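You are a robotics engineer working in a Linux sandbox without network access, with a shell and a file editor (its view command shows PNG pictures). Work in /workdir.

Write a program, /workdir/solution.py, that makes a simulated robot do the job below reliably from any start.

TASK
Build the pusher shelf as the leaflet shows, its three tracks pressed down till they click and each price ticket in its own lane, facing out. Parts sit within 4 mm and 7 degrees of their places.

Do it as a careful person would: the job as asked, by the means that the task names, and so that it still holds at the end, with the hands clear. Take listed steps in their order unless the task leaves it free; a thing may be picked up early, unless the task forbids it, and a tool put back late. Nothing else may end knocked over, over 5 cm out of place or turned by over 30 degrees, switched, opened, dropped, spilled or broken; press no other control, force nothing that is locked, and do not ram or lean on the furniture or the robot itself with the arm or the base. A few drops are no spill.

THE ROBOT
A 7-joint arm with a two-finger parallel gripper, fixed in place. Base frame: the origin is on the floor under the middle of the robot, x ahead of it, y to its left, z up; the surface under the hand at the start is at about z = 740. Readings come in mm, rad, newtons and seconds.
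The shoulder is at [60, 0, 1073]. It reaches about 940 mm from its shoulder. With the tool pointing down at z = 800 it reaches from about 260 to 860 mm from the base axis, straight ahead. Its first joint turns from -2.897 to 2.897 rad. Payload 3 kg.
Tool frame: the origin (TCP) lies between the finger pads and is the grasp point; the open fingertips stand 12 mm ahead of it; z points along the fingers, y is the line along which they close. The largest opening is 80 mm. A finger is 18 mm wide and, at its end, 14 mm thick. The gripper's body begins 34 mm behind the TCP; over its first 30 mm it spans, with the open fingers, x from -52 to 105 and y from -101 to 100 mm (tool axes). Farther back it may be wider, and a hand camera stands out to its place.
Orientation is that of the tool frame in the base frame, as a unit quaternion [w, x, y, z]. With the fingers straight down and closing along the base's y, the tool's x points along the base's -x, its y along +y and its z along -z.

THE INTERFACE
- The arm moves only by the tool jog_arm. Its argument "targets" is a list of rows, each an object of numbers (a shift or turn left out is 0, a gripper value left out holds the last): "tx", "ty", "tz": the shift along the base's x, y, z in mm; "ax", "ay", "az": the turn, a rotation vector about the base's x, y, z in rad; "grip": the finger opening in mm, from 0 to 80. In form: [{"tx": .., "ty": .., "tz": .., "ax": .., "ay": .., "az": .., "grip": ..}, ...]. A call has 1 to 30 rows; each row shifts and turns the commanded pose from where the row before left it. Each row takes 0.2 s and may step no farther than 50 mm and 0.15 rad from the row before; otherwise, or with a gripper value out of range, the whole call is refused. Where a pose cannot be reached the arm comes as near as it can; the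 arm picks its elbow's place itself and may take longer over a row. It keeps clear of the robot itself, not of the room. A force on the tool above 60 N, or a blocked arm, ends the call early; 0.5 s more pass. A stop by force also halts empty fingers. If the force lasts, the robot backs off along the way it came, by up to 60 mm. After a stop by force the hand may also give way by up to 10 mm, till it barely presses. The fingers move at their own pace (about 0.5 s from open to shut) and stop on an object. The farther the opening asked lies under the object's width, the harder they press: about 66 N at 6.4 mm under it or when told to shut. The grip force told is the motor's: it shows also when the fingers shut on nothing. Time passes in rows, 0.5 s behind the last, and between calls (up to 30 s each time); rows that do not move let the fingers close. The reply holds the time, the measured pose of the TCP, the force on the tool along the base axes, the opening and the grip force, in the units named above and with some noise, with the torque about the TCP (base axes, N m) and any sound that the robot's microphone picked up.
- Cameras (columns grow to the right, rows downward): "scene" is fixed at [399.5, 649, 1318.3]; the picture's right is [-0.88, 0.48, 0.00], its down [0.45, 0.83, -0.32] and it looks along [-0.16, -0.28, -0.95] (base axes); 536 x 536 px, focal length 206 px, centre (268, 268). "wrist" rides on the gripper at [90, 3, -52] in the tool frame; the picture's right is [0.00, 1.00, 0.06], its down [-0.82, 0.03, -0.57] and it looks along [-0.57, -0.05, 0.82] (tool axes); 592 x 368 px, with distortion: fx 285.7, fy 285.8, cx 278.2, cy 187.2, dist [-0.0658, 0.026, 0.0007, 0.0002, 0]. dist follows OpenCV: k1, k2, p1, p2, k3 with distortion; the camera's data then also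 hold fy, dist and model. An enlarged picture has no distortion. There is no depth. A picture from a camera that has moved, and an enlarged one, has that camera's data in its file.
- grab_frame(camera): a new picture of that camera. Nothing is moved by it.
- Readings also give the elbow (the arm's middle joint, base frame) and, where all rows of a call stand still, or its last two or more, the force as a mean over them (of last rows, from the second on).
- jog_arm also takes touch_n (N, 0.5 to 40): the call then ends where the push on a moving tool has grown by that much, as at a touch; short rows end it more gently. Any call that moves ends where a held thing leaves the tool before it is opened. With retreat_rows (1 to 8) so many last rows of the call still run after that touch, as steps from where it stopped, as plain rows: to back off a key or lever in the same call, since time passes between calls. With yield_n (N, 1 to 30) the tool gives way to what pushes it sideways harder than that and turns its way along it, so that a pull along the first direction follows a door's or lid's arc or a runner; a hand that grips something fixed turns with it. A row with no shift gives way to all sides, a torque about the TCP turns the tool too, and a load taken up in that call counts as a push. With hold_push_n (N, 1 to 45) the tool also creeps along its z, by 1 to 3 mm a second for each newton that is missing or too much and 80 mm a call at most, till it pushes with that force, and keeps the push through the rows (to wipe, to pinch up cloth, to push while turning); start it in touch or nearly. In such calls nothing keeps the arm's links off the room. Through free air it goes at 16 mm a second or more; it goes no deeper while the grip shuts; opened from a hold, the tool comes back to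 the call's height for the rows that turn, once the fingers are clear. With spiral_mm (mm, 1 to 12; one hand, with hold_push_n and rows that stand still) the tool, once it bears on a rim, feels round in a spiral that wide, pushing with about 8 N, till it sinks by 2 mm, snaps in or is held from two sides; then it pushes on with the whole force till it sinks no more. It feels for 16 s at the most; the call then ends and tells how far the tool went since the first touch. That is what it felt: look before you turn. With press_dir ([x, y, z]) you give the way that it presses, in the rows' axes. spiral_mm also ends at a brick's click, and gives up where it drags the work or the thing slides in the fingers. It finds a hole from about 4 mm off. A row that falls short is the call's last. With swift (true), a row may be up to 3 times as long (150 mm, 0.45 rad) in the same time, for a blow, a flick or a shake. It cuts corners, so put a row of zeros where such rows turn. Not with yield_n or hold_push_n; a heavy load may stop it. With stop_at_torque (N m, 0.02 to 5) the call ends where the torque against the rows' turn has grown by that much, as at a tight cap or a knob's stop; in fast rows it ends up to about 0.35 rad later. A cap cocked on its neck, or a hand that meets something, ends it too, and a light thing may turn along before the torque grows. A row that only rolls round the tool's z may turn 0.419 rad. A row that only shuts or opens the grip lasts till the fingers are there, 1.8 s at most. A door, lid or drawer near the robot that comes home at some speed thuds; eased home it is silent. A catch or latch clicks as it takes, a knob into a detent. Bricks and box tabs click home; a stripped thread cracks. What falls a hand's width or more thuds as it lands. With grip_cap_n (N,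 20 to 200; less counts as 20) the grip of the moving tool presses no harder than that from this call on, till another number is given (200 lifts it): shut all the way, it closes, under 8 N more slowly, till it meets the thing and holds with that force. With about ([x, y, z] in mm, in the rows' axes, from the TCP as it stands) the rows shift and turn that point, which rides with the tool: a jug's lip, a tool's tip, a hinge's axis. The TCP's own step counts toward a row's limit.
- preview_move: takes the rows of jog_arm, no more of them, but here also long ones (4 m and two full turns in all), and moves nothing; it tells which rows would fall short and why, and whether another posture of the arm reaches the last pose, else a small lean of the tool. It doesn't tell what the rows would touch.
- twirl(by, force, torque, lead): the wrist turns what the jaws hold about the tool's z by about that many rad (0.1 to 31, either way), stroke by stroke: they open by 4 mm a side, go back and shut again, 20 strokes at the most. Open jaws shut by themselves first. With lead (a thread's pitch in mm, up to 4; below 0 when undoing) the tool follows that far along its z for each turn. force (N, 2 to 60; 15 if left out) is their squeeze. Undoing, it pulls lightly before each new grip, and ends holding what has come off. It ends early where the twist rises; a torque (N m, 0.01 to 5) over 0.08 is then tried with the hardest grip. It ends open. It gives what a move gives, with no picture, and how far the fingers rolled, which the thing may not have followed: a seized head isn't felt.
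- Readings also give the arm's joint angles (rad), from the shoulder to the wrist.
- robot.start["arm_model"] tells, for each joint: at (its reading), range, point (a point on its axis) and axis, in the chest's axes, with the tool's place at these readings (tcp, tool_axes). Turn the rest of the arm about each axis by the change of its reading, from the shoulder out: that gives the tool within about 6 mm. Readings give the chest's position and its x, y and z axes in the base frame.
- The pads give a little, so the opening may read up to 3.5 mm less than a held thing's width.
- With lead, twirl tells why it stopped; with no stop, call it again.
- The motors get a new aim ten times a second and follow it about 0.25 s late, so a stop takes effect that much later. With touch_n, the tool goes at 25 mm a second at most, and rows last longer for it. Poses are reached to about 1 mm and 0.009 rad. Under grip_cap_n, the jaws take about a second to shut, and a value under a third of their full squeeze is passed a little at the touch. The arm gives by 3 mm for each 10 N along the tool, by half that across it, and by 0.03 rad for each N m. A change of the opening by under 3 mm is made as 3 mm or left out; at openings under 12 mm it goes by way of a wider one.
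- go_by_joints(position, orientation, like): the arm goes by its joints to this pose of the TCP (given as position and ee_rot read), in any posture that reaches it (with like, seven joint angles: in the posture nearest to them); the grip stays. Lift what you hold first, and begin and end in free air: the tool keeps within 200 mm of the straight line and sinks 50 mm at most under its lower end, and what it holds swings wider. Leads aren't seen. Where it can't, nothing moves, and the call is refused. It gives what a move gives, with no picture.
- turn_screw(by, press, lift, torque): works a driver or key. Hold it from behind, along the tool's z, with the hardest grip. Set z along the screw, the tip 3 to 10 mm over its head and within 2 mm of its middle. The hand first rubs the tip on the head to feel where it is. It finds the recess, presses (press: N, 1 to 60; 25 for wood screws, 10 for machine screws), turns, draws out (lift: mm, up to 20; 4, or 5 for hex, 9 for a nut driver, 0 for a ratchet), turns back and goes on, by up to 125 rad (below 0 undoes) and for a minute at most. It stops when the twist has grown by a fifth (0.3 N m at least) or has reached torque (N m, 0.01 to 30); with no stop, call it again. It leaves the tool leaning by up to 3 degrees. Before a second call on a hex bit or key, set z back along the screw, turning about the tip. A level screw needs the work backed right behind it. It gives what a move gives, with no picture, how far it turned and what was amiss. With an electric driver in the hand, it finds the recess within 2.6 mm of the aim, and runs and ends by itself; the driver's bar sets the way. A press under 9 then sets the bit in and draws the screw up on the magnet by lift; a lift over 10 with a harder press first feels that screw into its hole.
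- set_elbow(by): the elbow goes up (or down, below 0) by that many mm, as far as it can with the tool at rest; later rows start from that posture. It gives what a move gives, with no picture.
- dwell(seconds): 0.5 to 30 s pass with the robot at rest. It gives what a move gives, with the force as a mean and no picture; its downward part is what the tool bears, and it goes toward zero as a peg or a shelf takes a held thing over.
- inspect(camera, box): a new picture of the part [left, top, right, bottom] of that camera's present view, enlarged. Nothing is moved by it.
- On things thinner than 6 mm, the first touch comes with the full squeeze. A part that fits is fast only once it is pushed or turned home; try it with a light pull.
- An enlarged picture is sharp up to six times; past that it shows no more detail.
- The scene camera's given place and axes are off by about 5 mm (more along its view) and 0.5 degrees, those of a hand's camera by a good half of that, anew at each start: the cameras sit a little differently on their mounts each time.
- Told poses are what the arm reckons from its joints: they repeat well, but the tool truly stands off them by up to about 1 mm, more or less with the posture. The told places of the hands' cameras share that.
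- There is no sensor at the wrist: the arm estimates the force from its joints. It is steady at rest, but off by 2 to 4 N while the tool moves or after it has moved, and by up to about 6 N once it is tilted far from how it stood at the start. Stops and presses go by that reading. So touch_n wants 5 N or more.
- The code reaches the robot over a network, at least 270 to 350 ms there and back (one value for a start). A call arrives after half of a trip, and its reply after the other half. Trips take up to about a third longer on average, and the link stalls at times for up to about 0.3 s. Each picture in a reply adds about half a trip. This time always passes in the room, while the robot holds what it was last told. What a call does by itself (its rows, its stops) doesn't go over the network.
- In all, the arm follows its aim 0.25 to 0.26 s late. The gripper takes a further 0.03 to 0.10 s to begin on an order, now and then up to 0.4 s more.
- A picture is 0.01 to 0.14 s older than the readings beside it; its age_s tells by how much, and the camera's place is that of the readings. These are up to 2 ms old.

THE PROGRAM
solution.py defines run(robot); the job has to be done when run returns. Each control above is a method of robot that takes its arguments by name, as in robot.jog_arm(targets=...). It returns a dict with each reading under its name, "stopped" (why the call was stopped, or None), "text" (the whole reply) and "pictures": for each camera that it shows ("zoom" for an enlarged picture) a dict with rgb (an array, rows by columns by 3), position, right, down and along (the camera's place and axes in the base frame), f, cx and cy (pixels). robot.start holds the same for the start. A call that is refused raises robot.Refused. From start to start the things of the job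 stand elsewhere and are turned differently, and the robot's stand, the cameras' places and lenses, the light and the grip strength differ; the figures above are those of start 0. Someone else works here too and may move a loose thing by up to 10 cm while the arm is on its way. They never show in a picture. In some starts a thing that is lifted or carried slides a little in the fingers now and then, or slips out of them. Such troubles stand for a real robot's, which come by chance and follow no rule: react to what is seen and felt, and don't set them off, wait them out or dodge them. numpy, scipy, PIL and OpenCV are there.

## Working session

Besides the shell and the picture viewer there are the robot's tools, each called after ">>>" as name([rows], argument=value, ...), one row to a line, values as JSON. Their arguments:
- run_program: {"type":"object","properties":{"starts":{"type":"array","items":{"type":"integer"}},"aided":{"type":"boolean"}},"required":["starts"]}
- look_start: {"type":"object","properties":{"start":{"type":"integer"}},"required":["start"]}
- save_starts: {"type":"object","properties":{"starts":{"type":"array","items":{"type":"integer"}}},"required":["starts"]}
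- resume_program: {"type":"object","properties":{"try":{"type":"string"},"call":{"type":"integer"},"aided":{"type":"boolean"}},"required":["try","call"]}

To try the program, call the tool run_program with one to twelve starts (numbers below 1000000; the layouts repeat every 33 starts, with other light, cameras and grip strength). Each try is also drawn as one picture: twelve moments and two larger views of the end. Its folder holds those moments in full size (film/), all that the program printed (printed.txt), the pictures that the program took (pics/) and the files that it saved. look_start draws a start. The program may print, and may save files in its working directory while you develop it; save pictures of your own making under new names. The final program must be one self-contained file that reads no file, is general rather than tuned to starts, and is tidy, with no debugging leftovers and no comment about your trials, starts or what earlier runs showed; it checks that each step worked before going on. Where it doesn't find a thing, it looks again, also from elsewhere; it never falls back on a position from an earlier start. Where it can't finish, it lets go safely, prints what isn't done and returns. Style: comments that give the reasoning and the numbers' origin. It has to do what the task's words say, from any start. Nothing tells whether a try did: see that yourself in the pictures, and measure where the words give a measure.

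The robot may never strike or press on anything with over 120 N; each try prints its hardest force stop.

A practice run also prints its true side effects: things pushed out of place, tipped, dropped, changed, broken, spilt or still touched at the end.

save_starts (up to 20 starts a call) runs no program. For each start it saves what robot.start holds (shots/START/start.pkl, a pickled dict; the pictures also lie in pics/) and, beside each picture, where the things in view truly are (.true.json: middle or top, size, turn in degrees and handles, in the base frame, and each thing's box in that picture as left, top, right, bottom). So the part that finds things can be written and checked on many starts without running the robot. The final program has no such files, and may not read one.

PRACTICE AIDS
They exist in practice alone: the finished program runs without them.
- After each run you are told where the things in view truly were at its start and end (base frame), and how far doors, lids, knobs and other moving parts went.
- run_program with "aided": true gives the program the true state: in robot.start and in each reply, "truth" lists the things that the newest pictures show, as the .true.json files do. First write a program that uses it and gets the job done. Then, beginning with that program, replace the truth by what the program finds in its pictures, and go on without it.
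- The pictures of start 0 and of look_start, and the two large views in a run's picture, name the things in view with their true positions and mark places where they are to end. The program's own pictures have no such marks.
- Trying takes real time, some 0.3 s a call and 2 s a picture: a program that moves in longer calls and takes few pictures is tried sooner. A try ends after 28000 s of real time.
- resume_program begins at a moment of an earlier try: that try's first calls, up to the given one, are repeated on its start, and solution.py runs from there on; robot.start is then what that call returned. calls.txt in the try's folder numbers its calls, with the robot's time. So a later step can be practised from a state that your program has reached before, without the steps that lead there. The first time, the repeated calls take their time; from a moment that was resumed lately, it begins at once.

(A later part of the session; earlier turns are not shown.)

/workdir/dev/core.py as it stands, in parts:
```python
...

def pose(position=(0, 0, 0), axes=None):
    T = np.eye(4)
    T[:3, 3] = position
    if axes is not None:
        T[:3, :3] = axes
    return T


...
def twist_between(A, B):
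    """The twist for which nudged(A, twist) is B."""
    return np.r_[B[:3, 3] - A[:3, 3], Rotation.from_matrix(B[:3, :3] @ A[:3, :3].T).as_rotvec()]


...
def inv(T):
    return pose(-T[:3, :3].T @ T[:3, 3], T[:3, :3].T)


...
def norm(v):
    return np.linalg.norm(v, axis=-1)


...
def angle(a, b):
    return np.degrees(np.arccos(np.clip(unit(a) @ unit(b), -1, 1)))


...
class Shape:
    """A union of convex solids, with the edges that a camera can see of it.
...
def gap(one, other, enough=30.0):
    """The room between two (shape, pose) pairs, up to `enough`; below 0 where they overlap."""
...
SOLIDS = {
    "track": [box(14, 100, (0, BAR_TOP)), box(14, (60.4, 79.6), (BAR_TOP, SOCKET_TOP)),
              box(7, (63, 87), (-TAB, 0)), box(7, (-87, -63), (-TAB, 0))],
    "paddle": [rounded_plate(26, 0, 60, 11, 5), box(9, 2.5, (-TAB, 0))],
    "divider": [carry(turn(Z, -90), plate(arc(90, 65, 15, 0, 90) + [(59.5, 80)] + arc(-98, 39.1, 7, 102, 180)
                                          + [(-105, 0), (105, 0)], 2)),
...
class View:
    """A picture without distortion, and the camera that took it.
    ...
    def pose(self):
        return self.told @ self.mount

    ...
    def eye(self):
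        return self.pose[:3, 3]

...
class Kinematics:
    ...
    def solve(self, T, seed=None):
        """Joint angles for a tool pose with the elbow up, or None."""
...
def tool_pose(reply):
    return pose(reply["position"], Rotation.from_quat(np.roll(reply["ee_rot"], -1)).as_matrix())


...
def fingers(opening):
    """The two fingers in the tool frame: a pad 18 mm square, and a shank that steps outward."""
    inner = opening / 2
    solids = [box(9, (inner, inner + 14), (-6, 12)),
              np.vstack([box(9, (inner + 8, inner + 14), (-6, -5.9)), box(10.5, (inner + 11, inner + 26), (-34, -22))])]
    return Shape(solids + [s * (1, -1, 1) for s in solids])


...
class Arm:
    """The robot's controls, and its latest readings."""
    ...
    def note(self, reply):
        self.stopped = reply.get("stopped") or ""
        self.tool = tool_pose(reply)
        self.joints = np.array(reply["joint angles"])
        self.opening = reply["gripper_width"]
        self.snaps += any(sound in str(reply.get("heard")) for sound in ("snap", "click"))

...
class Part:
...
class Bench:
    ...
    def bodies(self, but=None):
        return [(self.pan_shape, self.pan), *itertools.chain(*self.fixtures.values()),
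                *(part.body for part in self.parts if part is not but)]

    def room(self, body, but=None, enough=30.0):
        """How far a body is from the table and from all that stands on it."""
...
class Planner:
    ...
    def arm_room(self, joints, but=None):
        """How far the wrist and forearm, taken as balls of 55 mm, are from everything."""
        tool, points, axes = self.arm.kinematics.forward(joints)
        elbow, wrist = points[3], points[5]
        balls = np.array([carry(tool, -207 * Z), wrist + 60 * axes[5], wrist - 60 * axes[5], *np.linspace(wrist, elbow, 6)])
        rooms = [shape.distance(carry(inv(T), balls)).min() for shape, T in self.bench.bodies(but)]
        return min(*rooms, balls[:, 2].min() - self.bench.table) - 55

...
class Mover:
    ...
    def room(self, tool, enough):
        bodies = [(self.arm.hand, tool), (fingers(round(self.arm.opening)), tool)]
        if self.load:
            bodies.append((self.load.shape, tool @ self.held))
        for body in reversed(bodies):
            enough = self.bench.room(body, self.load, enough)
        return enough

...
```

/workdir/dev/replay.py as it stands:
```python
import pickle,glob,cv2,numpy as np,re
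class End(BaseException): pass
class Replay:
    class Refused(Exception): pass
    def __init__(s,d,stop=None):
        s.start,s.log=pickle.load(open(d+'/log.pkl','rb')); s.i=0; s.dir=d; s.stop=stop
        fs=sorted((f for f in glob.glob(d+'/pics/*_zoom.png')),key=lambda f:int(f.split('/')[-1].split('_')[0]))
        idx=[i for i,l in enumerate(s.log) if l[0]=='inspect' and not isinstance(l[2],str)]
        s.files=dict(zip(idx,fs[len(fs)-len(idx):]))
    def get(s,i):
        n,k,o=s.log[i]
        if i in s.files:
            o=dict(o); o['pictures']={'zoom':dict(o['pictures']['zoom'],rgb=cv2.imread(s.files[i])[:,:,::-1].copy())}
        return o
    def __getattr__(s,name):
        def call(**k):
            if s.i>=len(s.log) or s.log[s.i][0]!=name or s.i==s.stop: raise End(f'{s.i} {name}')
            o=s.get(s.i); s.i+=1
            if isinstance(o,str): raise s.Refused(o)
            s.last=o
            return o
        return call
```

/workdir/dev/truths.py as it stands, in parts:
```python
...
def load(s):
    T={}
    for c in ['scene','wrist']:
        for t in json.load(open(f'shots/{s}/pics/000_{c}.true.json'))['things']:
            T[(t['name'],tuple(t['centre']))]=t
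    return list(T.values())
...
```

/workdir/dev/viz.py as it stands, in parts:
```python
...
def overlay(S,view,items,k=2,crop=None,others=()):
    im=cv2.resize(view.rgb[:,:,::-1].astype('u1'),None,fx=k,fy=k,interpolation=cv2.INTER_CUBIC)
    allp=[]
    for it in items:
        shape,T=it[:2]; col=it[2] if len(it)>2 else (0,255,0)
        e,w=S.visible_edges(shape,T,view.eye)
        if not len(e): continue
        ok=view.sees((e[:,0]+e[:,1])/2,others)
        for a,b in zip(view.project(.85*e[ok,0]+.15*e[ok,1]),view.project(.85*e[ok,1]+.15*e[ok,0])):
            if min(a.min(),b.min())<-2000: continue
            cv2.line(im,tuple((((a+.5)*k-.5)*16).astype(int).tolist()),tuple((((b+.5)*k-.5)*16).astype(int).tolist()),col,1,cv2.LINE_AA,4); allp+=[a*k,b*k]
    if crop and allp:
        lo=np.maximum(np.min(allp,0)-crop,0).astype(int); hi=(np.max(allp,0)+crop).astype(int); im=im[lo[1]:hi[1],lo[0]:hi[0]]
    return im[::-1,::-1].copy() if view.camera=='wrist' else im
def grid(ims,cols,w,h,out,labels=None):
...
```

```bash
                if arm.snaps == before:
                    arm.push_down(45)
                track.clicked = arm.snaps > before
                debug("click", ok=track.clicked, z=arm.tool[2, 3] - tool[2, 3])  # DEBUG
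                arm.glide(shift(z=45) @ tool, 10)

    def advance(self, part):
        """Bring a part one leg nearer to its place."""
        bench = self.bench
        if bench.in_slot(part) and not part.tried and self.distance_out(part) > bench.scale * 160:
            bench.homes[part.kind].append(part.pose)
        places = self.open_places(part)
        leg = self.planner.next_leg(part, [Station(T, 4 * places.index(number), True) for number, T in self.goals(part)])
        debug("plan", part=str(part), way=leg and self.planner.way, T=part.pose)  # DEBUG
        if not leg:
            raise Trouble("the hand has no way to bring it to its place")
        part.tried.append(leg)
        before = self.arm.snaps
        try:
            self.mover.move(part, leg)
        except Dropped as trouble:
            print(f"{part}: {trouble}")
            part.pose = self.scout.hunt(part)
        part.clicked = part.kind == "track" and self.arm.snaps > before
        self.scout.check_pan()

    def fit_all(self, kind):
        """One step of the leaflet. A part that gives trouble waits till the others have made room."""
        setbacks, turns = collections.Counter(), self.TURNS * len(PLACES[kind])
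        while turns > 0 and (loose := [part for part in self.bench.of_kind(kind) if part.place is None]):
            part = min(loose, key=lambda part: (setbacks[part], self.urgency(part)))
            try:
                while not self.check_place(part) and turns > 0:
                    turns -= 1
                    self.advance(part)
                if kind == "track" and part.place is not None:
                    self.click(part)
            except Trouble as trouble:
                print(f"{part}: {trouble}")
                debug("TROUBLE", what=str(trouble))  # DEBUG
                setbacks[part] += 1
                turns -= 1
                if isinstance(trouble, Missing):
                    turns -= 3
                    self.scout.take_stock()

    def undone(self, kind):
        """What is left of a step, in words."""
        fitted = [part for part in self.bench.of_kind(kind) if part.place is not None]
        left = [f"{len(PLACES[kind]) - len(fitted)} {kind}(s) not fitted"] * (len(fitted) < len(PLACES[kind]))
        return left + [f"track {part.place + 1} not heard to click" for part in fitted if kind == "track" and not part.clicked]

    def build(self):
        scout = self.scout
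        scout.find_pan(self.scene)
        scout.find_leaflet()
        self.lanes = scout.read_leaflet()
        print("The leaflet has the tickets, from the left:", ", ".join(self.lanes))
        scout.take_stock()
        for kind in PLACES:
            self.fit_all(kind)
            if sum(part.place is not None for part in self.bench.of_kind(kind)) < len(PLACES[kind]):
                raise Trouble(f"the later steps have to wait for the {kind}s")


def run(robot):
    builder = Builder(robot)
    debug("builder", builder=builder)  # DEBUG
    try:
        builder.build()
    except (Trouble, robot.Refused) as trouble:
        print("Stopped:", trouble)
    arm = builder.arm
    arm.glide(shift(z=max(builder.bench.table + 220 - arm.tool[2, 3], 0)) @ arm.tool)
    left = [line for kind in PLACES for line in builder.undone(kind)]
    print("Not done: " + "; ".join(left) if left else "The shelf is built.")
E
python - <<'E'
p='/workdir/src/a_geom.py'; s=open(p).read()
s=s.replace("import collections\n","import collections\nimport contextlib\n").replace("import maximum_filter1d","import grey_closing, maximum_filter1d"); open(p,'w').write(s)
p='/workdir/src/f_plan.py'; s=open(p).read()
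s=s.replace('''    def __init__(self, kind, shape, T):
        self.kind, self.shape, self.pose = kind, shape, T
        self.colour = ""        # of a ticket''','''    def __init__(self, kind, shape, T, colour=""):
        self.kind, self.shape, self.pose = kind, shape, T
        self.colour = colour    # of a ticket''')
s=s.replace('''    def __init__(self, pan, scale):
        self.pan, self.scale = pan, scale
        self.table = pan[2, 3] - scale * PAN_HEIGHT
        self.pan_shape = pan_shape(scale)
        self.shapes = {kind: Shape(solids, scale) for kind, solids in SOLIDS.items()}
        self.parts = []''','''    def __init__(self, pan, scale):
        self.set_kit(pan, scale)
        self.parts = []''')
s=s.replace('''    def of_kind(self, kind):''','''    def set_kit(self, pan, scale):
        self.pan, self.scale = pan, scale
        self.table = pan[2, 3] - scale * PAN_HEIGHT
        self.pan_shape = pan_shape(scale)
        self.shapes = {kind: Shape(solids, scale) for kind, solids in SOLIDS.items()}

    def of_kind(self, kind):''')
s=s.replace("        self.grasps = {kind: grasps_for(kind, bench.scale) for kind in PLACES}\n","").replace("grasps = self.grasps[part.kind]","grasps = grasps_for(part.kind, self.bench.scale)").replace("def grasps_for(","@functools.lru_cache(None)\ndef grasps_for(")
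open(p,'w').write(s)
E
cat > dev/rec.py <<'E'


# ---- development only: records every call for offline replay ----
import pickle as _pickle, time as _time, traceback as _tb
np.set_printoptions(precision=1, suppress=True, linewidth=250)
def tw(A, B): return twist_between(np.eye(4), inv(A) @ B) * [1, 1, 1, 57.3, 57.3, 57.3]
_EV = []; _G = {}; _TXT = []
def _fmt(v):
    if isinstance(v, (float, np.floating)): return '%.0f' % v if abs(v) > 20 else '%.2f' % v
    if isinstance(v, (list, tuple)): return '(' + ','.join(map(_fmt, v)) + ')'
    if isinstance(v, np.ndarray): return '[' + ' '.join('%.1f' % x for x in v) + ']'
    return str(v)
def debug(name, **k):
    if name == 'builder': _G['b'] = k['builder']; return
    B = _G['b'].bench
    if 'view' in k: k['views'] = [k.pop('view')]
    if 'views' in k: k['views'] = [v.index for v in k['views']]
    if 'found' in k: k['found'] = [f.pose for f in k['found']]
    k.pop('bodies', None)
    if k.get('way'):
        w = k['way']; k['legs'] = [(a[3], b[3], b[1].pose) for a, b in zip(w[::2], w[1::2])]
        k['way'] = ' '.join('%s%.0f:%.0f>%.0f%s(%.0f)' % ('~' if 0 < a[0] < 3 else '', a[2].width, angle(a[3][:3, 2], -Z), angle(b[3][:3, 2], -Z), 's' if b[1].slotted else 'f', a[4] + b[4]) for a, b in zip(w[::2], w[1::2]))
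    load = _G['b'].mover.load
    _EV.append(dict(k, name=name, i=len(_REC.log), pan=B.pan, scale=B.scale, mount=_G['b'].arm.mount.copy(), load=load and load.kind,
                    parts=[(p.kind, p.pose, p.colour, p.place) for p in B.parts], homes={a: list(b) for a, b in B.homes.items()},
                    fixtures={a: [(s.scale, T) for s, T in b] for a, b in B.fixtures.items()}))
    _TXT.append('%d@%d %s ' % (len(_EV) - 1, len(_REC.log), name) + ' '.join('%s=%s' % (a, _fmt(b)) for a, b in k.items() if a not in ('views', 'found', 'T', 'T0', 'prior', 'legs', 'spot', 'radius')))
_picture = Arm.picture
def _pic(self, *a):
    v = _picture(self, *a); v.index = len(_REC.log) - 1; return v
Arm.picture = _pic
class _Rec:
    def __init__(s, robot):
        s._r = robot; s.start = robot.start; s.Refused = robot.Refused; s.log = []
    def __getattr__(s, name):
        f = getattr(s._r, name)
        def call(**k):
            try: o = f(**k)
            except s._r.Refused as e:
                s.log.append((name, k, str(e))); raise
            c = dict(o); c['pictures'] = {n: {a: b for a, b in p.items() if a != 'rgb'} for n, p in o.get('pictures', {}).items()}
            s.log.append((name, k, c)); s.last = o
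            if 'limit' in (o.get('stopped') or ''): debug('FORCE', why=o['stopped'][:75])
            return o
        return call
_run = run
def run(robot):
    global _REC
    r = _REC = _Rec(robot); t = _time.time(); c = _time.process_time()
    try: _run(r)
    except Exception: print(_tb.format_exc()[-700:])
    finally:
        _pickle.dump((robot.start, r.log), open('log.pkl', 'wb')); _pickle.dump(_EV, open('ev.pkl', 'wb')); open('ev.txt', 'w').write('\n'.join(_TXT) + '\n')
        print('real %.0f cpu %.0f' % (_time.time() - t, _time.process_time() - c))
E
cat > mk.sh <<'E'
cd /workdir; cat src/[a-z]*_*.py > dev/core.py; grep -v '# DEBUG$' dev/core.py > dev/final.py; cat dev/core.py dev/rec.py $1 > solution.py; echo 'def debug(*a,**k): pass' >> dev/core.py
E
sh mk.sh; python -m pyflakes solution.py 2>&1 | head; python -c "import solution"; rm -rf __pycache__
```

```text
python3.13: No module named pyflakes
```

>>> run_program(starts=[3])

```text
start 3: the program ran to its end; ended at 1345 s after 609 calls; force stops 0; side effects: none; picture: runs/011_start3/film.png
truly, at the start (base frame, mm): lane divider middle [532.0, 370.0, 803.0], turned 103.0 degrees; lane divider middle [524.0, 404.0, 803.0], turned 103.0 degrees; lane divider middle [516.0, 439.0, 803.0], turned 103.0 degrees; lane divider middle [508.0, 474.0, 803.0], turned 103.0 degrees; pusher paddle middle [575.0, -263.0, 793.0], turned -65.0 degrees; pusher paddle middle [536.0, -182.0, 793.0], turned 120.0 degrees; pusher paddle middle [498.0, -100.0, 793.0], turned -61.0 degrees; lane stop middle [637.0, -35.0, 788.0], turned 95.0 degrees; lane stop middle [644.0, -125.0, 788.0], turned 92.0 degrees; lane stop middle [651.0, -215.0, 788.0], turned 95.0 degrees; chuck price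 ticket middle [794.0, -100.0, 780.0], turned -83.0 degrees; round price ticket middle [805.0, -189.0, 780.0], turned -83.0 degrees; lean price ticket middle [784.0, -10.0, 780.0], turned -83.0 degrees; pusher track middle [430.0, 492.0, 774.0], turned 109.0 degrees; pusher track middle [485.0, 579.0, 774.0], turned 103.0 degrees; pusher track middle [476.0, 699.0, 767.0], turned 102.0 degrees
truly, at the end (base frame, mm): lane divider middle [532.0, 370.0, 803.0], turned 103.0 degrees; lane divider middle [524.0, 404.0, 803.0], turned 103.0 degrees; lane divider middle [516.0, 439.0, 803.0], turned 103.0 degrees; lane divider middle [509.0, 474.0, 803.0], turned 103.0 degrees; divider holder middle [502.0, 504.0, 757.0], turned -77.0 degrees
The leaflet has the tickets, from the left: red, blue, green
paddle: it can't be made out
paddle: it can't be made out
paddle: it can't be made out
paddle: it can't be made out
paddle: it can't be made out
paddle: it can't be made out
Stopped: the later steps have to wait for the paddles
Not done: 1 paddle(s) not fitted; 4 divider(s) not fitted; 3 stop(s) not fitted; 3 ticket(s) not fitted
real 908 cpu 206
```

```bash
cd /workdir && head -90 runs/011_start3/ev.txt | cut -c1-170
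```

```text
0@2 guess score=0.79
1@18 leaflet c=((104,0.38,1.02))
2@20 order best=(0.08,(0,2,1)) second=0.04
3@36 rack c=((326,0.17),(86,0.09))
4@36 holder c=((76,0.30),(64,0.27),(48,0.29))
5@36 found divider c=((73,0.26),(66,0.22),(61,0.21),(59,0.20))
6@36 found ticket c=((29,0.26),(26,0.20),(22,0.20),(15.58,0.20),(11.84,0.15),(11.60,0.15))
7@36 found paddle c=((26,0.28),(25,0.27),(25,0.26))
8@36 found stop c=((27,0.19),(23,0.21),(21,0.17))
9@36 found track c=((61,0.21))
10@36 found track c=((66,0.20))
11@36 found track c=((63,0.18))
12@36 stock 
13@42 locate kind=track c=((45,0.21)) d=[-0.2 0.3 -0.3]
14@42 plan part=track way=29:12>12s(0)
15@48 take short=0.52 off=[-0.4 -0.1 -0.5 -0.1 -0.0 -0.0] w=29 opening=28
16@49 A q=0.94 d=[0.7 -1.0 0.5 -0.1 -0.0 0.4]
17@50 haul n=55 top=190
18@53 B q0=0.85 q=0.86 d=[-0.5 -0.2 0.1 0.1 0.0 -0.2]
19@56 lower d=[-0.5 0.3 0.2 -0.2 -0.1 0.2]
20@64 pan q=0.91 d=[0.1 -0.2 -0.1 0.0]
21@68 locate kind=track c=((33,0.27)) d=[0.0 -0.3 0.3]
22@68 placed d=[-0.3 0.4 0.5 0.1 0.4 0.2]
23@72 click ok=True z=0.99
24@81 locate kind=track c=((57,0.27)) d=[0.4 2.2 -2.3]
25@81 plan part=track way=36:9>12f(0) 20:60>30s(6)
26@87 take short=-0.51 off=[-0.3 -0.3 0.4 -0.1 0.0 -0.4] w=36 opening=36
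27@88 A q=0.87 d=[-0.3 -1.1 -0.2 -0.1 -0.0 0.1]
28@89 haul n=30 top=143
29@92 B q0=0.90 q=0.90 d=[-0.1 -0.7 0.2 0.1 -0.2 0.1]
30@95 lower d=[-0.3 -0.9 0.1 -0.2 0.2 -0.0]
31@103 pan q=0.92 d=[-0.1 0.3 -0.0 0.0]
32@109 locate kind=track c=((53,0.25)) d=[0.0 -0.0 -0.1]
33@109 plan part=track way=20:59>30s(6)
34@115 take short=0.27 off=[0.4 -0.3 0.2 0.1 0.0 0.2] w=19.64 opening=19.60
35@116 A q=0.94 d=[-0.6 -0.1 -0.4 0.0 -0.2 0.0]
36@117 haul n=27 top=114
37@119 B q0=0.68 q=0.97 d=[-0.1 0.3 1.2 0.3 -0.4 -0.0]
38@122 lower d=[-0.8 0.9 2.6 -0.4 -0.1 -0.1]
39@130 pan q=0.93 d=[-0.1 -0.1 -0.0 0.0]
40@134 locate kind=track c=((33,0.27)) d=[-0.4 -0.4 -2.1]
41@134 placed d=[-0.5 0.6 0.5 0.1 0.9 0.2]
42@138 click ok=True z=0.89
43@145 locate kind=track c=((25,0.21)) d=[0.1 0.1 -0.7]
44@145 plan part=track way=20:10>10s(0)
45@151 take short=1.70 off=[-0.9 -0.0 -2.0 -0.1 -0.4 -0.4] w=19.64 opening=19.60
46@152 A q=0.84 d=[0.9 0.5 0.8 0.5 -0.3 -0.2]
47@153 haul n=35 top=160
48@156 B q0=0.84 q=0.88 d=[1.0 0.0 -0.2 0.1 -1.7 0.2]
49@159 lower d=[0.4 -0.4 -1.0 -0.3 0.1 0.3]
50@167 pan q=0.94 d=[0.1 0.0 0.0 0.0]
51@171 locate kind=track c=((30,0.25)) d=[0.3 0.6 1.3]
52@171 placed d=[-0.2 0.1 0.3 0.2 0.5 0.1]
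53@175 click ok=True z=0.49
54@182 locate kind=paddle c=((18.02,0.31)) d=[0.9 0.1 -3.7]
55@182 plan part=paddle way=53:1>0s(0)
56@188 take short=0.73 off=[0.4 -0.6 -0.9 0.3 0.1 0.1] w=53 opening=53
57@189 A q=0.95 d=[-0.3 0.2 3.5 -0.1 0.1 -0.0]
58@190 haul n=31 top=124
59@193 B q0=0.90 q=0.92 d=[-0.3 -0.5 -0.1 0.4 0.1 -0.0]
60@196 lower d=[-0.0 -0.7 -3.5 -0.1 -0.2 0.4]
61@203 pan q=0.91 d=[-0.1 -0.9 -0.0 0.2]
62@207 locate kind=paddle c=() d=()
63@213 hunt kind=paddle c=((27,0.31))
64@217 locate kind=paddle c=() d=()
65@223 hunt kind=paddle c=((27,0.31))
66@227 locate kind=paddle c=() d=()
67@233 hunt kind=paddle c=((28,0.32))
68@233 TROUBLE what=it can't be made out
69@249 rack c=((401,0.20),(189,0.10))
70@249 holder c=((77,0.31),(66,0.28),(50,0.30),(41,0.16))
71@249 found divider c=((72,0.25),(65,0.22),(62,0.21),(56,0.19))
72@249 found ticket c=((26,0.23),(26,0.20),(23,0.22),(14.21,0.18),(12.52,0.16))
73@249 found paddle c=((26,0.28),(24,0.26))
74@249 found stop c=((25,0.18),(24,0.22),(21,0.18))
75@249 found paddle c=((33,0.25))
76@249 stock 
77@253 locate kind=paddle c=((17.92,0.31)) d=[0.9 1.0 -3.1]
78@253 plan part=paddle way=53:0>0s(0)
79@259 take short=0.59 off=[-0.7 0.2 -0.6 0.2 0.2 -0.0] w=53 opening=53
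80@260 A q=0.93 d=[-0.4 -0.1 3.2 0.2 0.2 0.0]
81@261 haul n=26 top=123
82@263 B q0=0.89 q=0.96 d=[-0.3 -0.4 0.4 -1.2 0.1 0.0]
83@266 lower d=[0.8 0.5 -3.7 -0.1 0.1 -0.1]
84@273 pan q=0.93 d=[-0.2 0.1 0.0 -0.0]
85@277 locate kind=paddle c=() d=()
86@283 hunt kind=paddle c=((28,0.32))
87@287 locate kind=paddle c=() d=()
88@293 hunt kind=paddle c=((28,0.32))
89@297 locate kind=paddle c=() d=()
```

```bash
cd /workdir && cat > dev/lg.py <<'E'
import sys,pickle,glob,collections,time,numpy as np; sys.path.insert(0,'dev')
import core as S
from core import *
from replay import Replay
from viz import *
np.set_printoptions(precision=1,suppress=True,linewidth=190)
def tw(A,B): return twist_between(np.eye(4),inv(A)@B)*[1,1,1,57.3,57.3,57.3]
class Log:
    def __init__(s,d):
        if '/' not in d: a,b=d.split(':'); d=f'runs/{int(a):03d}_start{b}'
        s.dir=d; s.R=Replay(d); s.log=s.R.log; s.start=s.R.start; s.ev=pickle.load(open(d+'/ev.pkl','rb')); s.mount=s.ev[-1]['mount']
    def reply(s,i):
        i=min(i,len(s.log)-1)
        while isinstance(s.log[i][2],str) or 'position' not in s.log[i][2]: i-=1
        return s.log[i][2]
    def tool(s,i): r=s.reply(i); return tool_pose(r),r['gripper_width']
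    def view(s,i):
        T,w=s.tool(i)
        return View(s.R.get(i)['pictures']['zoom'],s.mount,[(fingers(round(w)),T)])
    def views(s,e): return [s.view(i) for i in e['views']]
    def bench(s,e):
        B=Bench(e['pan'],e['scale']); B.homes=e['homes']
        for k,T,c,pl in e['parts']: B.parts.append(Part(k,B.shapes[k],T,c)); B.parts[-1].place=pl
        B.fixtures={k:[(Shape(SOLIDS[k],sc),T) for sc,T in v] for k,v in e['fixtures'].items()}
        return B
    def part(s,B,e):
        c=e['spot'] if 'spot' in e else e.get('prior',e.get('T'))[:3,3]
        return min([p for p in B.parts if p.kind==(e.get('kind') or e['load'] or e['part'].split()[-1])],key=lambda p:norm(((p.centre if 'spot' in e else p.pose[:3,3])-c)[:2]))
    def arm(s,e): a=Arm(s); a.note(s.reply(e['i']-1)); return a
def wayd(pl): return ' '.join('%s%.0f:%.0f>%.0f(%.0f)'%('~' if 0<a[0]<3 else '',a[2].width,angle(a[3][:3,2],-Z),angle(b[3][:3,2],-Z),a[4]+b[4]) for a,b in zip(pl.way[::2],pl.way[1::2]))
def why(pl):
    C=collections.Counter(); orig=Planner.strain
    def strain(part,T,tool,opening):
        r=orig(pl,part,T,tool,opening); K=pl.arm.kinematics; B=pl.bench
        w='start' if T is part.pose else 'flat' if abs(T[2,2])<.5 and (part.kind!='divider' or abs(T[2,1])<.5) else 'stand' if abs(T[2,2])<.5 else 'pan' if norm(T[:3,3]-B.pan[:3,3])<175 else 'slot'
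        if r<np.inf: y='ok'
        elif B.room((fingers(round(opening)),tool),part,5)<.3: y='fing'
        elif gap((pl.arm.hand,tool),(part.shape,T),3)<2: y='self'
        elif B.room((pl.arm.hand,tool),part,12)<2.5: y='hand'
        elif K.solve(tool) is None: y='ik'
        elif pl.arm_room(K.solve(tool),part)<8: y='arm'
        else: y='lift'
        C[w+'-'+y]+=1; return r
    pl.strain=strain; return C
E
sed -i "s/return im\[::-1,::-1\].copy() if view.camera=='wrist' else im/return im[::-1,::-1].copy()/" dev/viz.py
cat > dev/see.py <<'E'
# usage: see.py run:start ev ev ... [run:start ev ...]
from lg import *
ims=[];lab=[]
for a in sys.argv[1:]:
    if ':' in a: L=Log(a); name=a; continue
    n,_,sel=a.partition('.'); e=L.ev[int(n)]; B=L.bench(e)
    for j,v in enumerate(L.views(e)):
        if sel and str(j) not in sel: continue
        if e['name'] in('locate','hunt'):
            sh=B.shapes[e['kind']]; p=L.part(B,e); it=[(sh,e['prior'],(255,0,255))]*(not e['found']) if 'prior' in e else []; it+=[(sh,T) for T in e['found'][:1]]; oth=B.bodies(p)
        elif e['name'] in 'AB': sh=B.shapes[e['load']]; it=[(sh,e[k],c) for k,c in(('T0',(255,0,255)),('T',(0,255,0))) if k in e]; oth=[]
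        else: it=B.bodies(); oth=[]
        ims.append(overlay(S,v,it,1,others=oth)); lab.append(f'{name} {n} {e["name"]}')
c=min(len(ims),4 if len(ims)!=6 else 3); grid(ims,c,440,280,'/tmp/a.png',lab)
E
python dev/see.py 11:3 54 62 63 57
```

```text
(no output)
```

View /tmp/a.png

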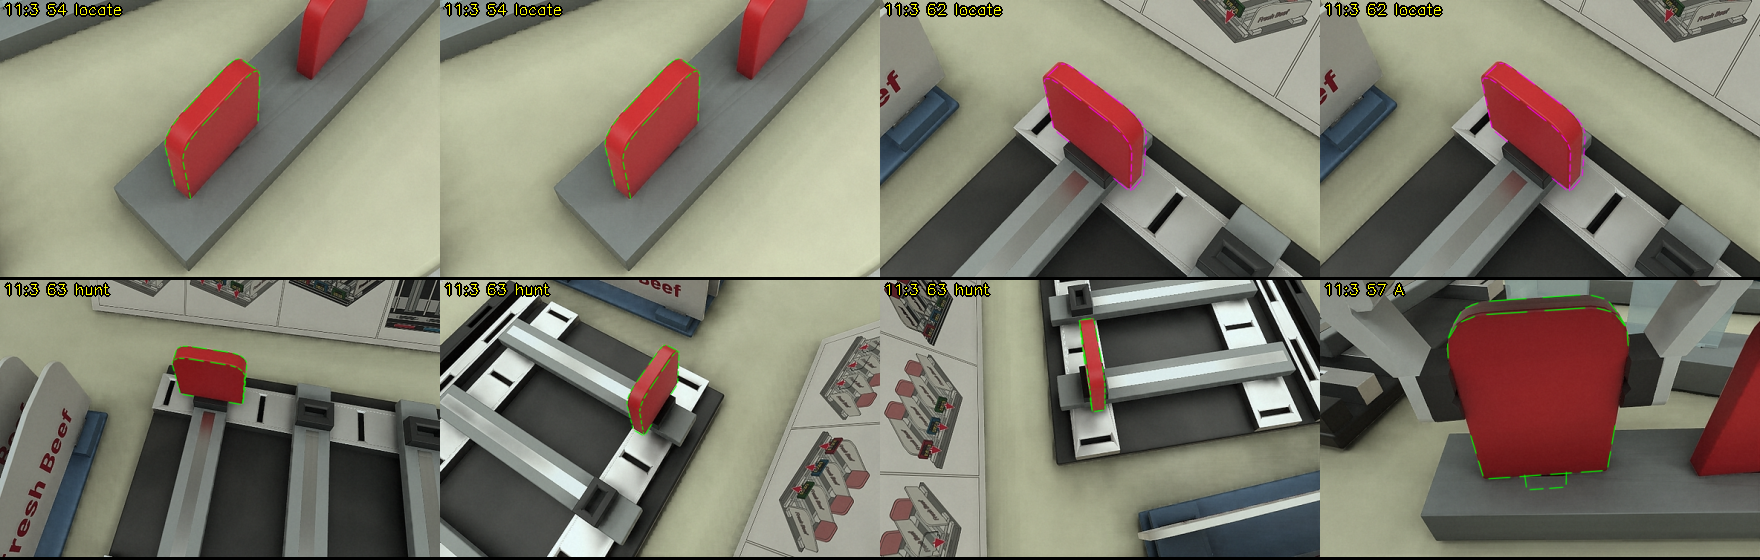

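```bash
cd /workdir && grep -n "copysign(off" src/h_look.py; wc -l src/*; cat src/h_look.py
```

```text
202:            angles = [(yaw - np.copysign(off, yaw), 3) for off in (-45, 45, 150)]
   192 src/a_geom.py
    82 src/b_models.py
   233 src/c_fit.py
    59 src/d1_pan.py
   275 src/d2_search.py
   166 src/e_arm.py
   323 src/f_plan.py
   217 src/g_move.py
   225 src/h_look.py
   144 src/i_build.py
  1916 total


# ----------------------------------------------------------------------------
# Looking
# ----------------------------------------------------------------------------

class Missing(Trouble):
    """A thing isn't near where it was thought to be."""


def ticket_colour(T, scale, views):
    """The colour that prevails along the ticket's top, above its print."""
    points = carry(T, scale * np.linspace((-25, 0, 32), (25, 0, 32), 15))
    seen = np.concatenate([view.colours_at(points) for view in views])
    return max(TICKET_COLOURS, key=lambda name: np.sum(seen == TICKET_COLOURS[name]))


def print_on_front(ticket, views, others):
    """How strongly (-1 to 1) the views say that the print is on the ticket's -y face.

    It covers half of the middle of its face; the other face is plain.
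    """
    votes = [0.0]
    for view, side in itertools.product(views, (-1, 1)):
        face = list(itertools.product(range(-18, 19, 2), [4 * side], range(4, 29, 2)))
        squareness = unit(view.eye - ticket.centre) @ ticket.pose[:3, 1] * side
        seen = view.colours_at(carry(ticket.pose, ticket.shape.scale * np.array(face)), others)
        if squareness > 0.15 and len(seen) > len(face) / 2:
            printed = np.mean(seen != TICKET_COLOURS[ticket.colour]) > 0.2 and np.mean(seen == YELLOW) > 0.03
            votes.append(-side * squareness * (1 if printed else -1))
    return np.clip(sum(votes), -1, 1)


class Scout:
    """Keeps the bench up to date, through the hand's camera."""

    def __init__(self, mover):
        self.mover, self.arm, self.bench = mover, mover.arm, mover.bench

    def outward(self, point):
        return unit((point - self.arm.shoulder) * (1, 1, 0))

    def beside_pan(self, degrees, farther):
        """A point on the table, so far round the shoulder from the pan and so much farther out."""
        middle = np.r_[self.bench.pan[:2, 3], self.bench.table]
        return carry(turn(Z, degrees, self.arm.shoulder), middle + farther * self.outward(middle))

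    def look(self, target, distance, angles, radius=None):
        """Pictures of a point from each (yaw, tilt) that the arm can take, enlarged on so many mm round it.

        At a yaw of 0 the camera is on the robot's side; it looks straight down at a tilt of 28.
        """
        arm, views, out = self.arm, [], self.outward(target)
        ball = target + radius * unit(np.vstack([box(1, 1, 1), np.eye(3), -np.eye(3)])) if radius else None
        for yaw, tilt in angles:
            # Leaning back brings a far point within reach; more distance gets clear of what is tall.
            for more, lean in itertools.product((0, 70, 140), (0, 8, -8, 16, -16, 24, 32, 40)):
                T = turn(np.cross(out, Z), lean, target) @ arm.viewpoint(target, distance + more, heading(out) + yaw, tilt)
                joints = arm.kinematics.solve(T)
                if joints is not None and T[2, 3] > self.bench.table + 160 and self.mover.in_free_air(joints):
                    with contextlib.suppress(Trouble):
                        self.mover.travel(T)
                        if arm.opening < 70:
                            arm.grip(80)
                        views.append(arm.picture(ball))
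                    break
        if not views:
            raise Trouble("the camera can't get there")
        return views

    def find_pan(self, scene):
        """Find the pan, and with it the kit's scale, the table's height and the camera's true mount."""
        bench, height = self.bench, self.bench.pan[2, 3]
        hints = [guess_pan(scene, height)[1][:3, 3]] + [carry(turn(Z, bearing), (600, 0, height)) for bearing in (0, 40, -40, 80, -80)]
        for hint in hints:
            score, pan, scale = guess_pan(self.look(hint, 450, [(0, 20)])[0], height)
            debug("guess", score=score)  # DEBUG
            if score > 0.6:     # the pan correlates at 0.8 or so, other things at under 0.5
                break
        else:
            raise Trouble("the pan wasn't found")
        views = self.look(pan[:3, 3], 400, [(0, 20), (-90, 0), (0, -15), (90, 0), (150, 15)], 190)
        bench.set_kit(*calibrate(views, pan, scale, self.arm.mount))

    def check_pan(self):
        """Measure the pan anew: it lies loose, and shifts under a push."""
        bench = self.bench
        views = self.look(bench.pan[:3, 3], 360, [(-35, 5), (45, 15)], 170)
        others = bench.bodies()[1:]
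        fits = [fit(bench.pan_shape, bench.pan, views, (mm, mm, 0.2, 0.02, 0.02, mm / 3), others) for mm in (2, 10)]
        if max(result.quality for result in fits) < 0.4:
            guess = guess_pan(views[-1], bench.pan[2, 3])[1]
            fits.append(fit(bench.pan_shape, guess, views, (10, 10, 0.2, 0.02, 0.02, 3), others))
        best = max(fits, key=lambda result: result.quality)
        debug("pan", q=best.quality, d=tw(bench.pan, best.pose)[[0, 1, 2, 5]])  # DEBUG
        if best.quality > 0.4:
            bench.move_pan(pose((*best.pose[:2, 3], bench.pan[2, 3])) @ turn(Z, heading(best.pose[:, 0])))

    def find_leaflet(self):
        """It stands behind the pan, and has a scale of its own."""
        views = []
        for degrees, farther, tilt in ((0, 330, -30), (-20, 150, -5), (20, 150, -5), (-35, 300, -25), (35, 300, -25)):
            views += self.look(self.beside_pan(degrees, farther) + 125 * Z, 480, [(0, tilt)])
            if len(views) >= 3:
                search, found = Search(views, self.bench), []
                for scale in np.arange(0.92, 1.09, 0.02):
                    shape = Shape(SOLIDS["leaflet"], scale)
                    found += search.standing("leaflet", shape, np.array([2 * scale, shape.corners[:, 2].max()]), 1)
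                debug("leaflet", c=[(f.evidence, f.clearness, f.shape.scale) for f in ranked(found)[:2]])  # DEBUG
                if found:
                    self.bench.fixtures["leaflet"] = [ranked(found)[0][:2]]
                    return
        raise Trouble("the leaflet wasn't found")

    def read_leaflet(self):
        """The tickets' colours from left to right: three bars at the foot of the panel "from above"."""
        shape, T = self.bench.fixtures["leaflet"][0]
        patch = np.array(list(itertools.product(np.arange(-8, 8.1, 0.5), np.arange(-9, 9.1, 0.5), [0])))
        bars = carry(T @ SHEET, shape.scale * np.array([patch + (x, 24.5, 0) for x in (123, 150, 177.5)]))
        for distance, yaw in ((340, 0), (300, 30), (420, -30)):
            view = self.look(bars.mean((0, 1)), distance, [(yaw, -15)], 70)[0]
            rgb = sample(view.rgb, view.project(bars))
            # The paper tells the light's colour.
            rgb = rgb / np.percentile(view.rgb, 85, axis=(0, 1))
            tints = (rgb - rgb.mean(2, keepdims=True)).mean(1)
            scores = sorted((tints[range(3), order].sum(), order) for order in itertools.permutations(range(3)))
            debug("order", view=view, best=scores[-1], second=scores[-2][0])  # DEBUG
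            if scores[-1][0] - scores[-2][0] > 0.01:
                return [list(TICKET_COLOURS)[channel] for channel in scores[-1][1]]
        raise Trouble("the leaflet couldn't be read")

    def find_fixtures(self, views):
        bench, shapes = self.bench, self.bench.shapes
        bench.fixtures["rack"] = bench.fixtures["holder"] = []
        # The dividers hide much of the rack, and tell its ends apart; once they are gone, the ends are alike.
        full = Shape(SOLIDS["rack"] + [SOLIDS["divider"][0] + (x, 0, SEAT) for x in SLOTS["divider"][1]], bench.scale)
        for kind, looks, count in (("rack", (full, shapes["rack"]), 1), ("holder", (shapes["holder"],), 3)):
            search, heights = Search(views, bench), np.unique(shapes[kind].corners[:, 2])
            found = ranked([sighting for shape in looks for sighting in search.standing(kind, shape, heights, 4 * count)])
            debug(kind, c=[(f.evidence, f.clearness) for f in found[:count + 1]])  # DEBUG
            bench.fixtures[kind] = [(shapes[kind], min((T, T @ turn(Z, 180, shapes[kind].centre))[:1 if shape is full else 2],
                                                       key=lambda P: apart(P, bench.pan)[0])) for shape, T, _, _ in found[:count]]

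    def lacking(self, kind):
        return len(PLACES[kind]) - len(self.bench.of_kind(kind))

    def find_parts(self, views, middle, radius):
        """Enter the parts that are still lacking: first those in slots, then one by one those that lie about."""
        def enter(kind, sightings):
            for shape, T, _, _ in sightings[:self.lacking(kind)]:
                self.bench.parts.append(Part(kind, shape, T, ticket_colour(T, shape.scale, views) if kind == "ticket" else ""))
            debug("found " + kind, c=[(f.evidence, f.clearness) for f in sightings])  # DEBUG
            return sightings

        kinds = "divider", "ticket", "paddle", "stop", "track"      # the tallest and the clearest first
        for kind in filter(self.lacking, kinds):
            enter(kind, Search(views, self.bench).seated(kind))
        for kind in kinds:
            while self.lacking(kind) and enter(kind, Search(views, self.bench).anywhere(kind, middle, radius)[:1]):
                pass

    def take_stock(self):
        """Find the rack, the holders and all loose parts afresh."""
        bench, views = self.bench, []
        for degrees, farther, yaw in ((-20, 60, 0), (-30, 0, -90), (-42, 20, 0), (5, 120, 0), (22, 60, 0), (28, 60, 90), (45, 140, 0), (42, 60, 90)):
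            views += self.look(self.beside_pan(degrees, farther), 490, [(yaw, 15)])
        bench.parts = [part for part in bench.parts if part.place is not None]
        self.find_fixtures(views)
        self.find_parts(views, bench.pan[:3, 3], WORK_RADIUS)
        # What is still lacking is hidden or faint: go over the table patch by patch, from nearer.
        for degrees, farther in itertools.product((20, -20, 0, 40, -40, 60, -60), (-90, 130)):
            if any(map(self.lacking, PLACES)):
                spot = self.beside_pan(degrees, farther)
                closer = self.look(spot, 380, [(0, 10), (110, 10), (-110, 10)])
                if len(bench.fixtures["rack"] + bench.fixtures["holder"]) < 4:
                    self.find_fixtures(views + closer)
                self.find_parts(closer, spot, 250)
        debug("stock", views=views, bodies=bench.bodies())  # DEBUG
        if not bench.fixtures["rack"]:
            raise Trouble("the rack wasn't found")

    def hunt(self, part):
        """Find a part that has fallen or been moved, somewhere near where it was."""
        spot = np.r_[part.centre[:2], self.bench.table + 20]
        for distance, radius, angles in ((320, part.shape.radius + 70, [(0, 5), (110, 8), (-110, 8)]),
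                                         (400, part.shape.radius + 170, [(55, 12), (0, 30), (-55, 12), (150, 10)])):
            views = self.look(spot, distance, angles, radius)
            search = Search(views, self.bench, part)
            found = ranked(search.seated(part.kind) + search.anywhere(part.kind, spot, radius + 30))
            debug("hunt", views=views, kind=part.kind, found=found, c=[(f.evidence, f.clearness) for f in found[:3]], spot=spot, radius=radius)  # DEBUG
            if found:
                return found[0].pose
        raise Missing("it is out of sight")

    def locate(self, part):
        """Measure a part's pose from close by, from either side of its longest extent."""
        bench, shape = self.bench, part.shape
        for _ in range(3):
            centre, seated = part.centre, bench.in_slot(part)
            lengthwise = part.pose[:3, 1 if part.kind in ("track", "divider") else 0]
            yaw = (heading(lengthwise) - heading(self.outward(centre)) + 90) % 180 - 90
            angles = [(yaw - np.copysign(off, yaw), 3) for off in (-45, 45, 150)]
            views = self.look(centre, 300, angles[:2] if seated else angles, shape.radius + (15 if seated else 30))
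            search = Search(views, bench, part)
            found = search.near(part.kind, shape, [part.pose, part.pose @ turn(Z, 180)], shape.spread(2.5))
            if not seated:
                found = ranked(found + search.anywhere(part.kind, centre, shape.radius + 30))
            debug("locate", views=views, kind=part.kind, found=found, prior=part.pose, c=[(f.evidence, f.clearness) for f in found[:2]], d=found and carry(found[0].pose, shape.centre) - centre)  # DEBUG
            part.pose = found[0].pose if found else self.hunt(part)
            if found and norm(part.centre - centre) < 30:
                if part.kind == "ticket":
                    self.read_ticket(part, views)
                return
        raise Missing("it can't be made out")

    def read_ticket(self, ticket, views):
        """Read its colour, and turn its frame so that the print is on the -y face."""
        ticket.colour = ticket_colour(ticket.pose, ticket.shape.scale, views)
        vote = print_on_front(ticket, views, self.bench.bodies(ticket))
        if abs(vote) < 0.2:
            views = self.look(ticket.centre, 340, [(0, -15), (60, -15), (-60, -15)], 60)
            vote += print_on_front(ticket, views, self.bench.bodies(ticket))
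        debug("ticket", colour=ticket.colour, vote=vote)  # DEBUG
        if vote < 0:
            ticket.pose = ticket.pose @ turn(Z, 180)
```

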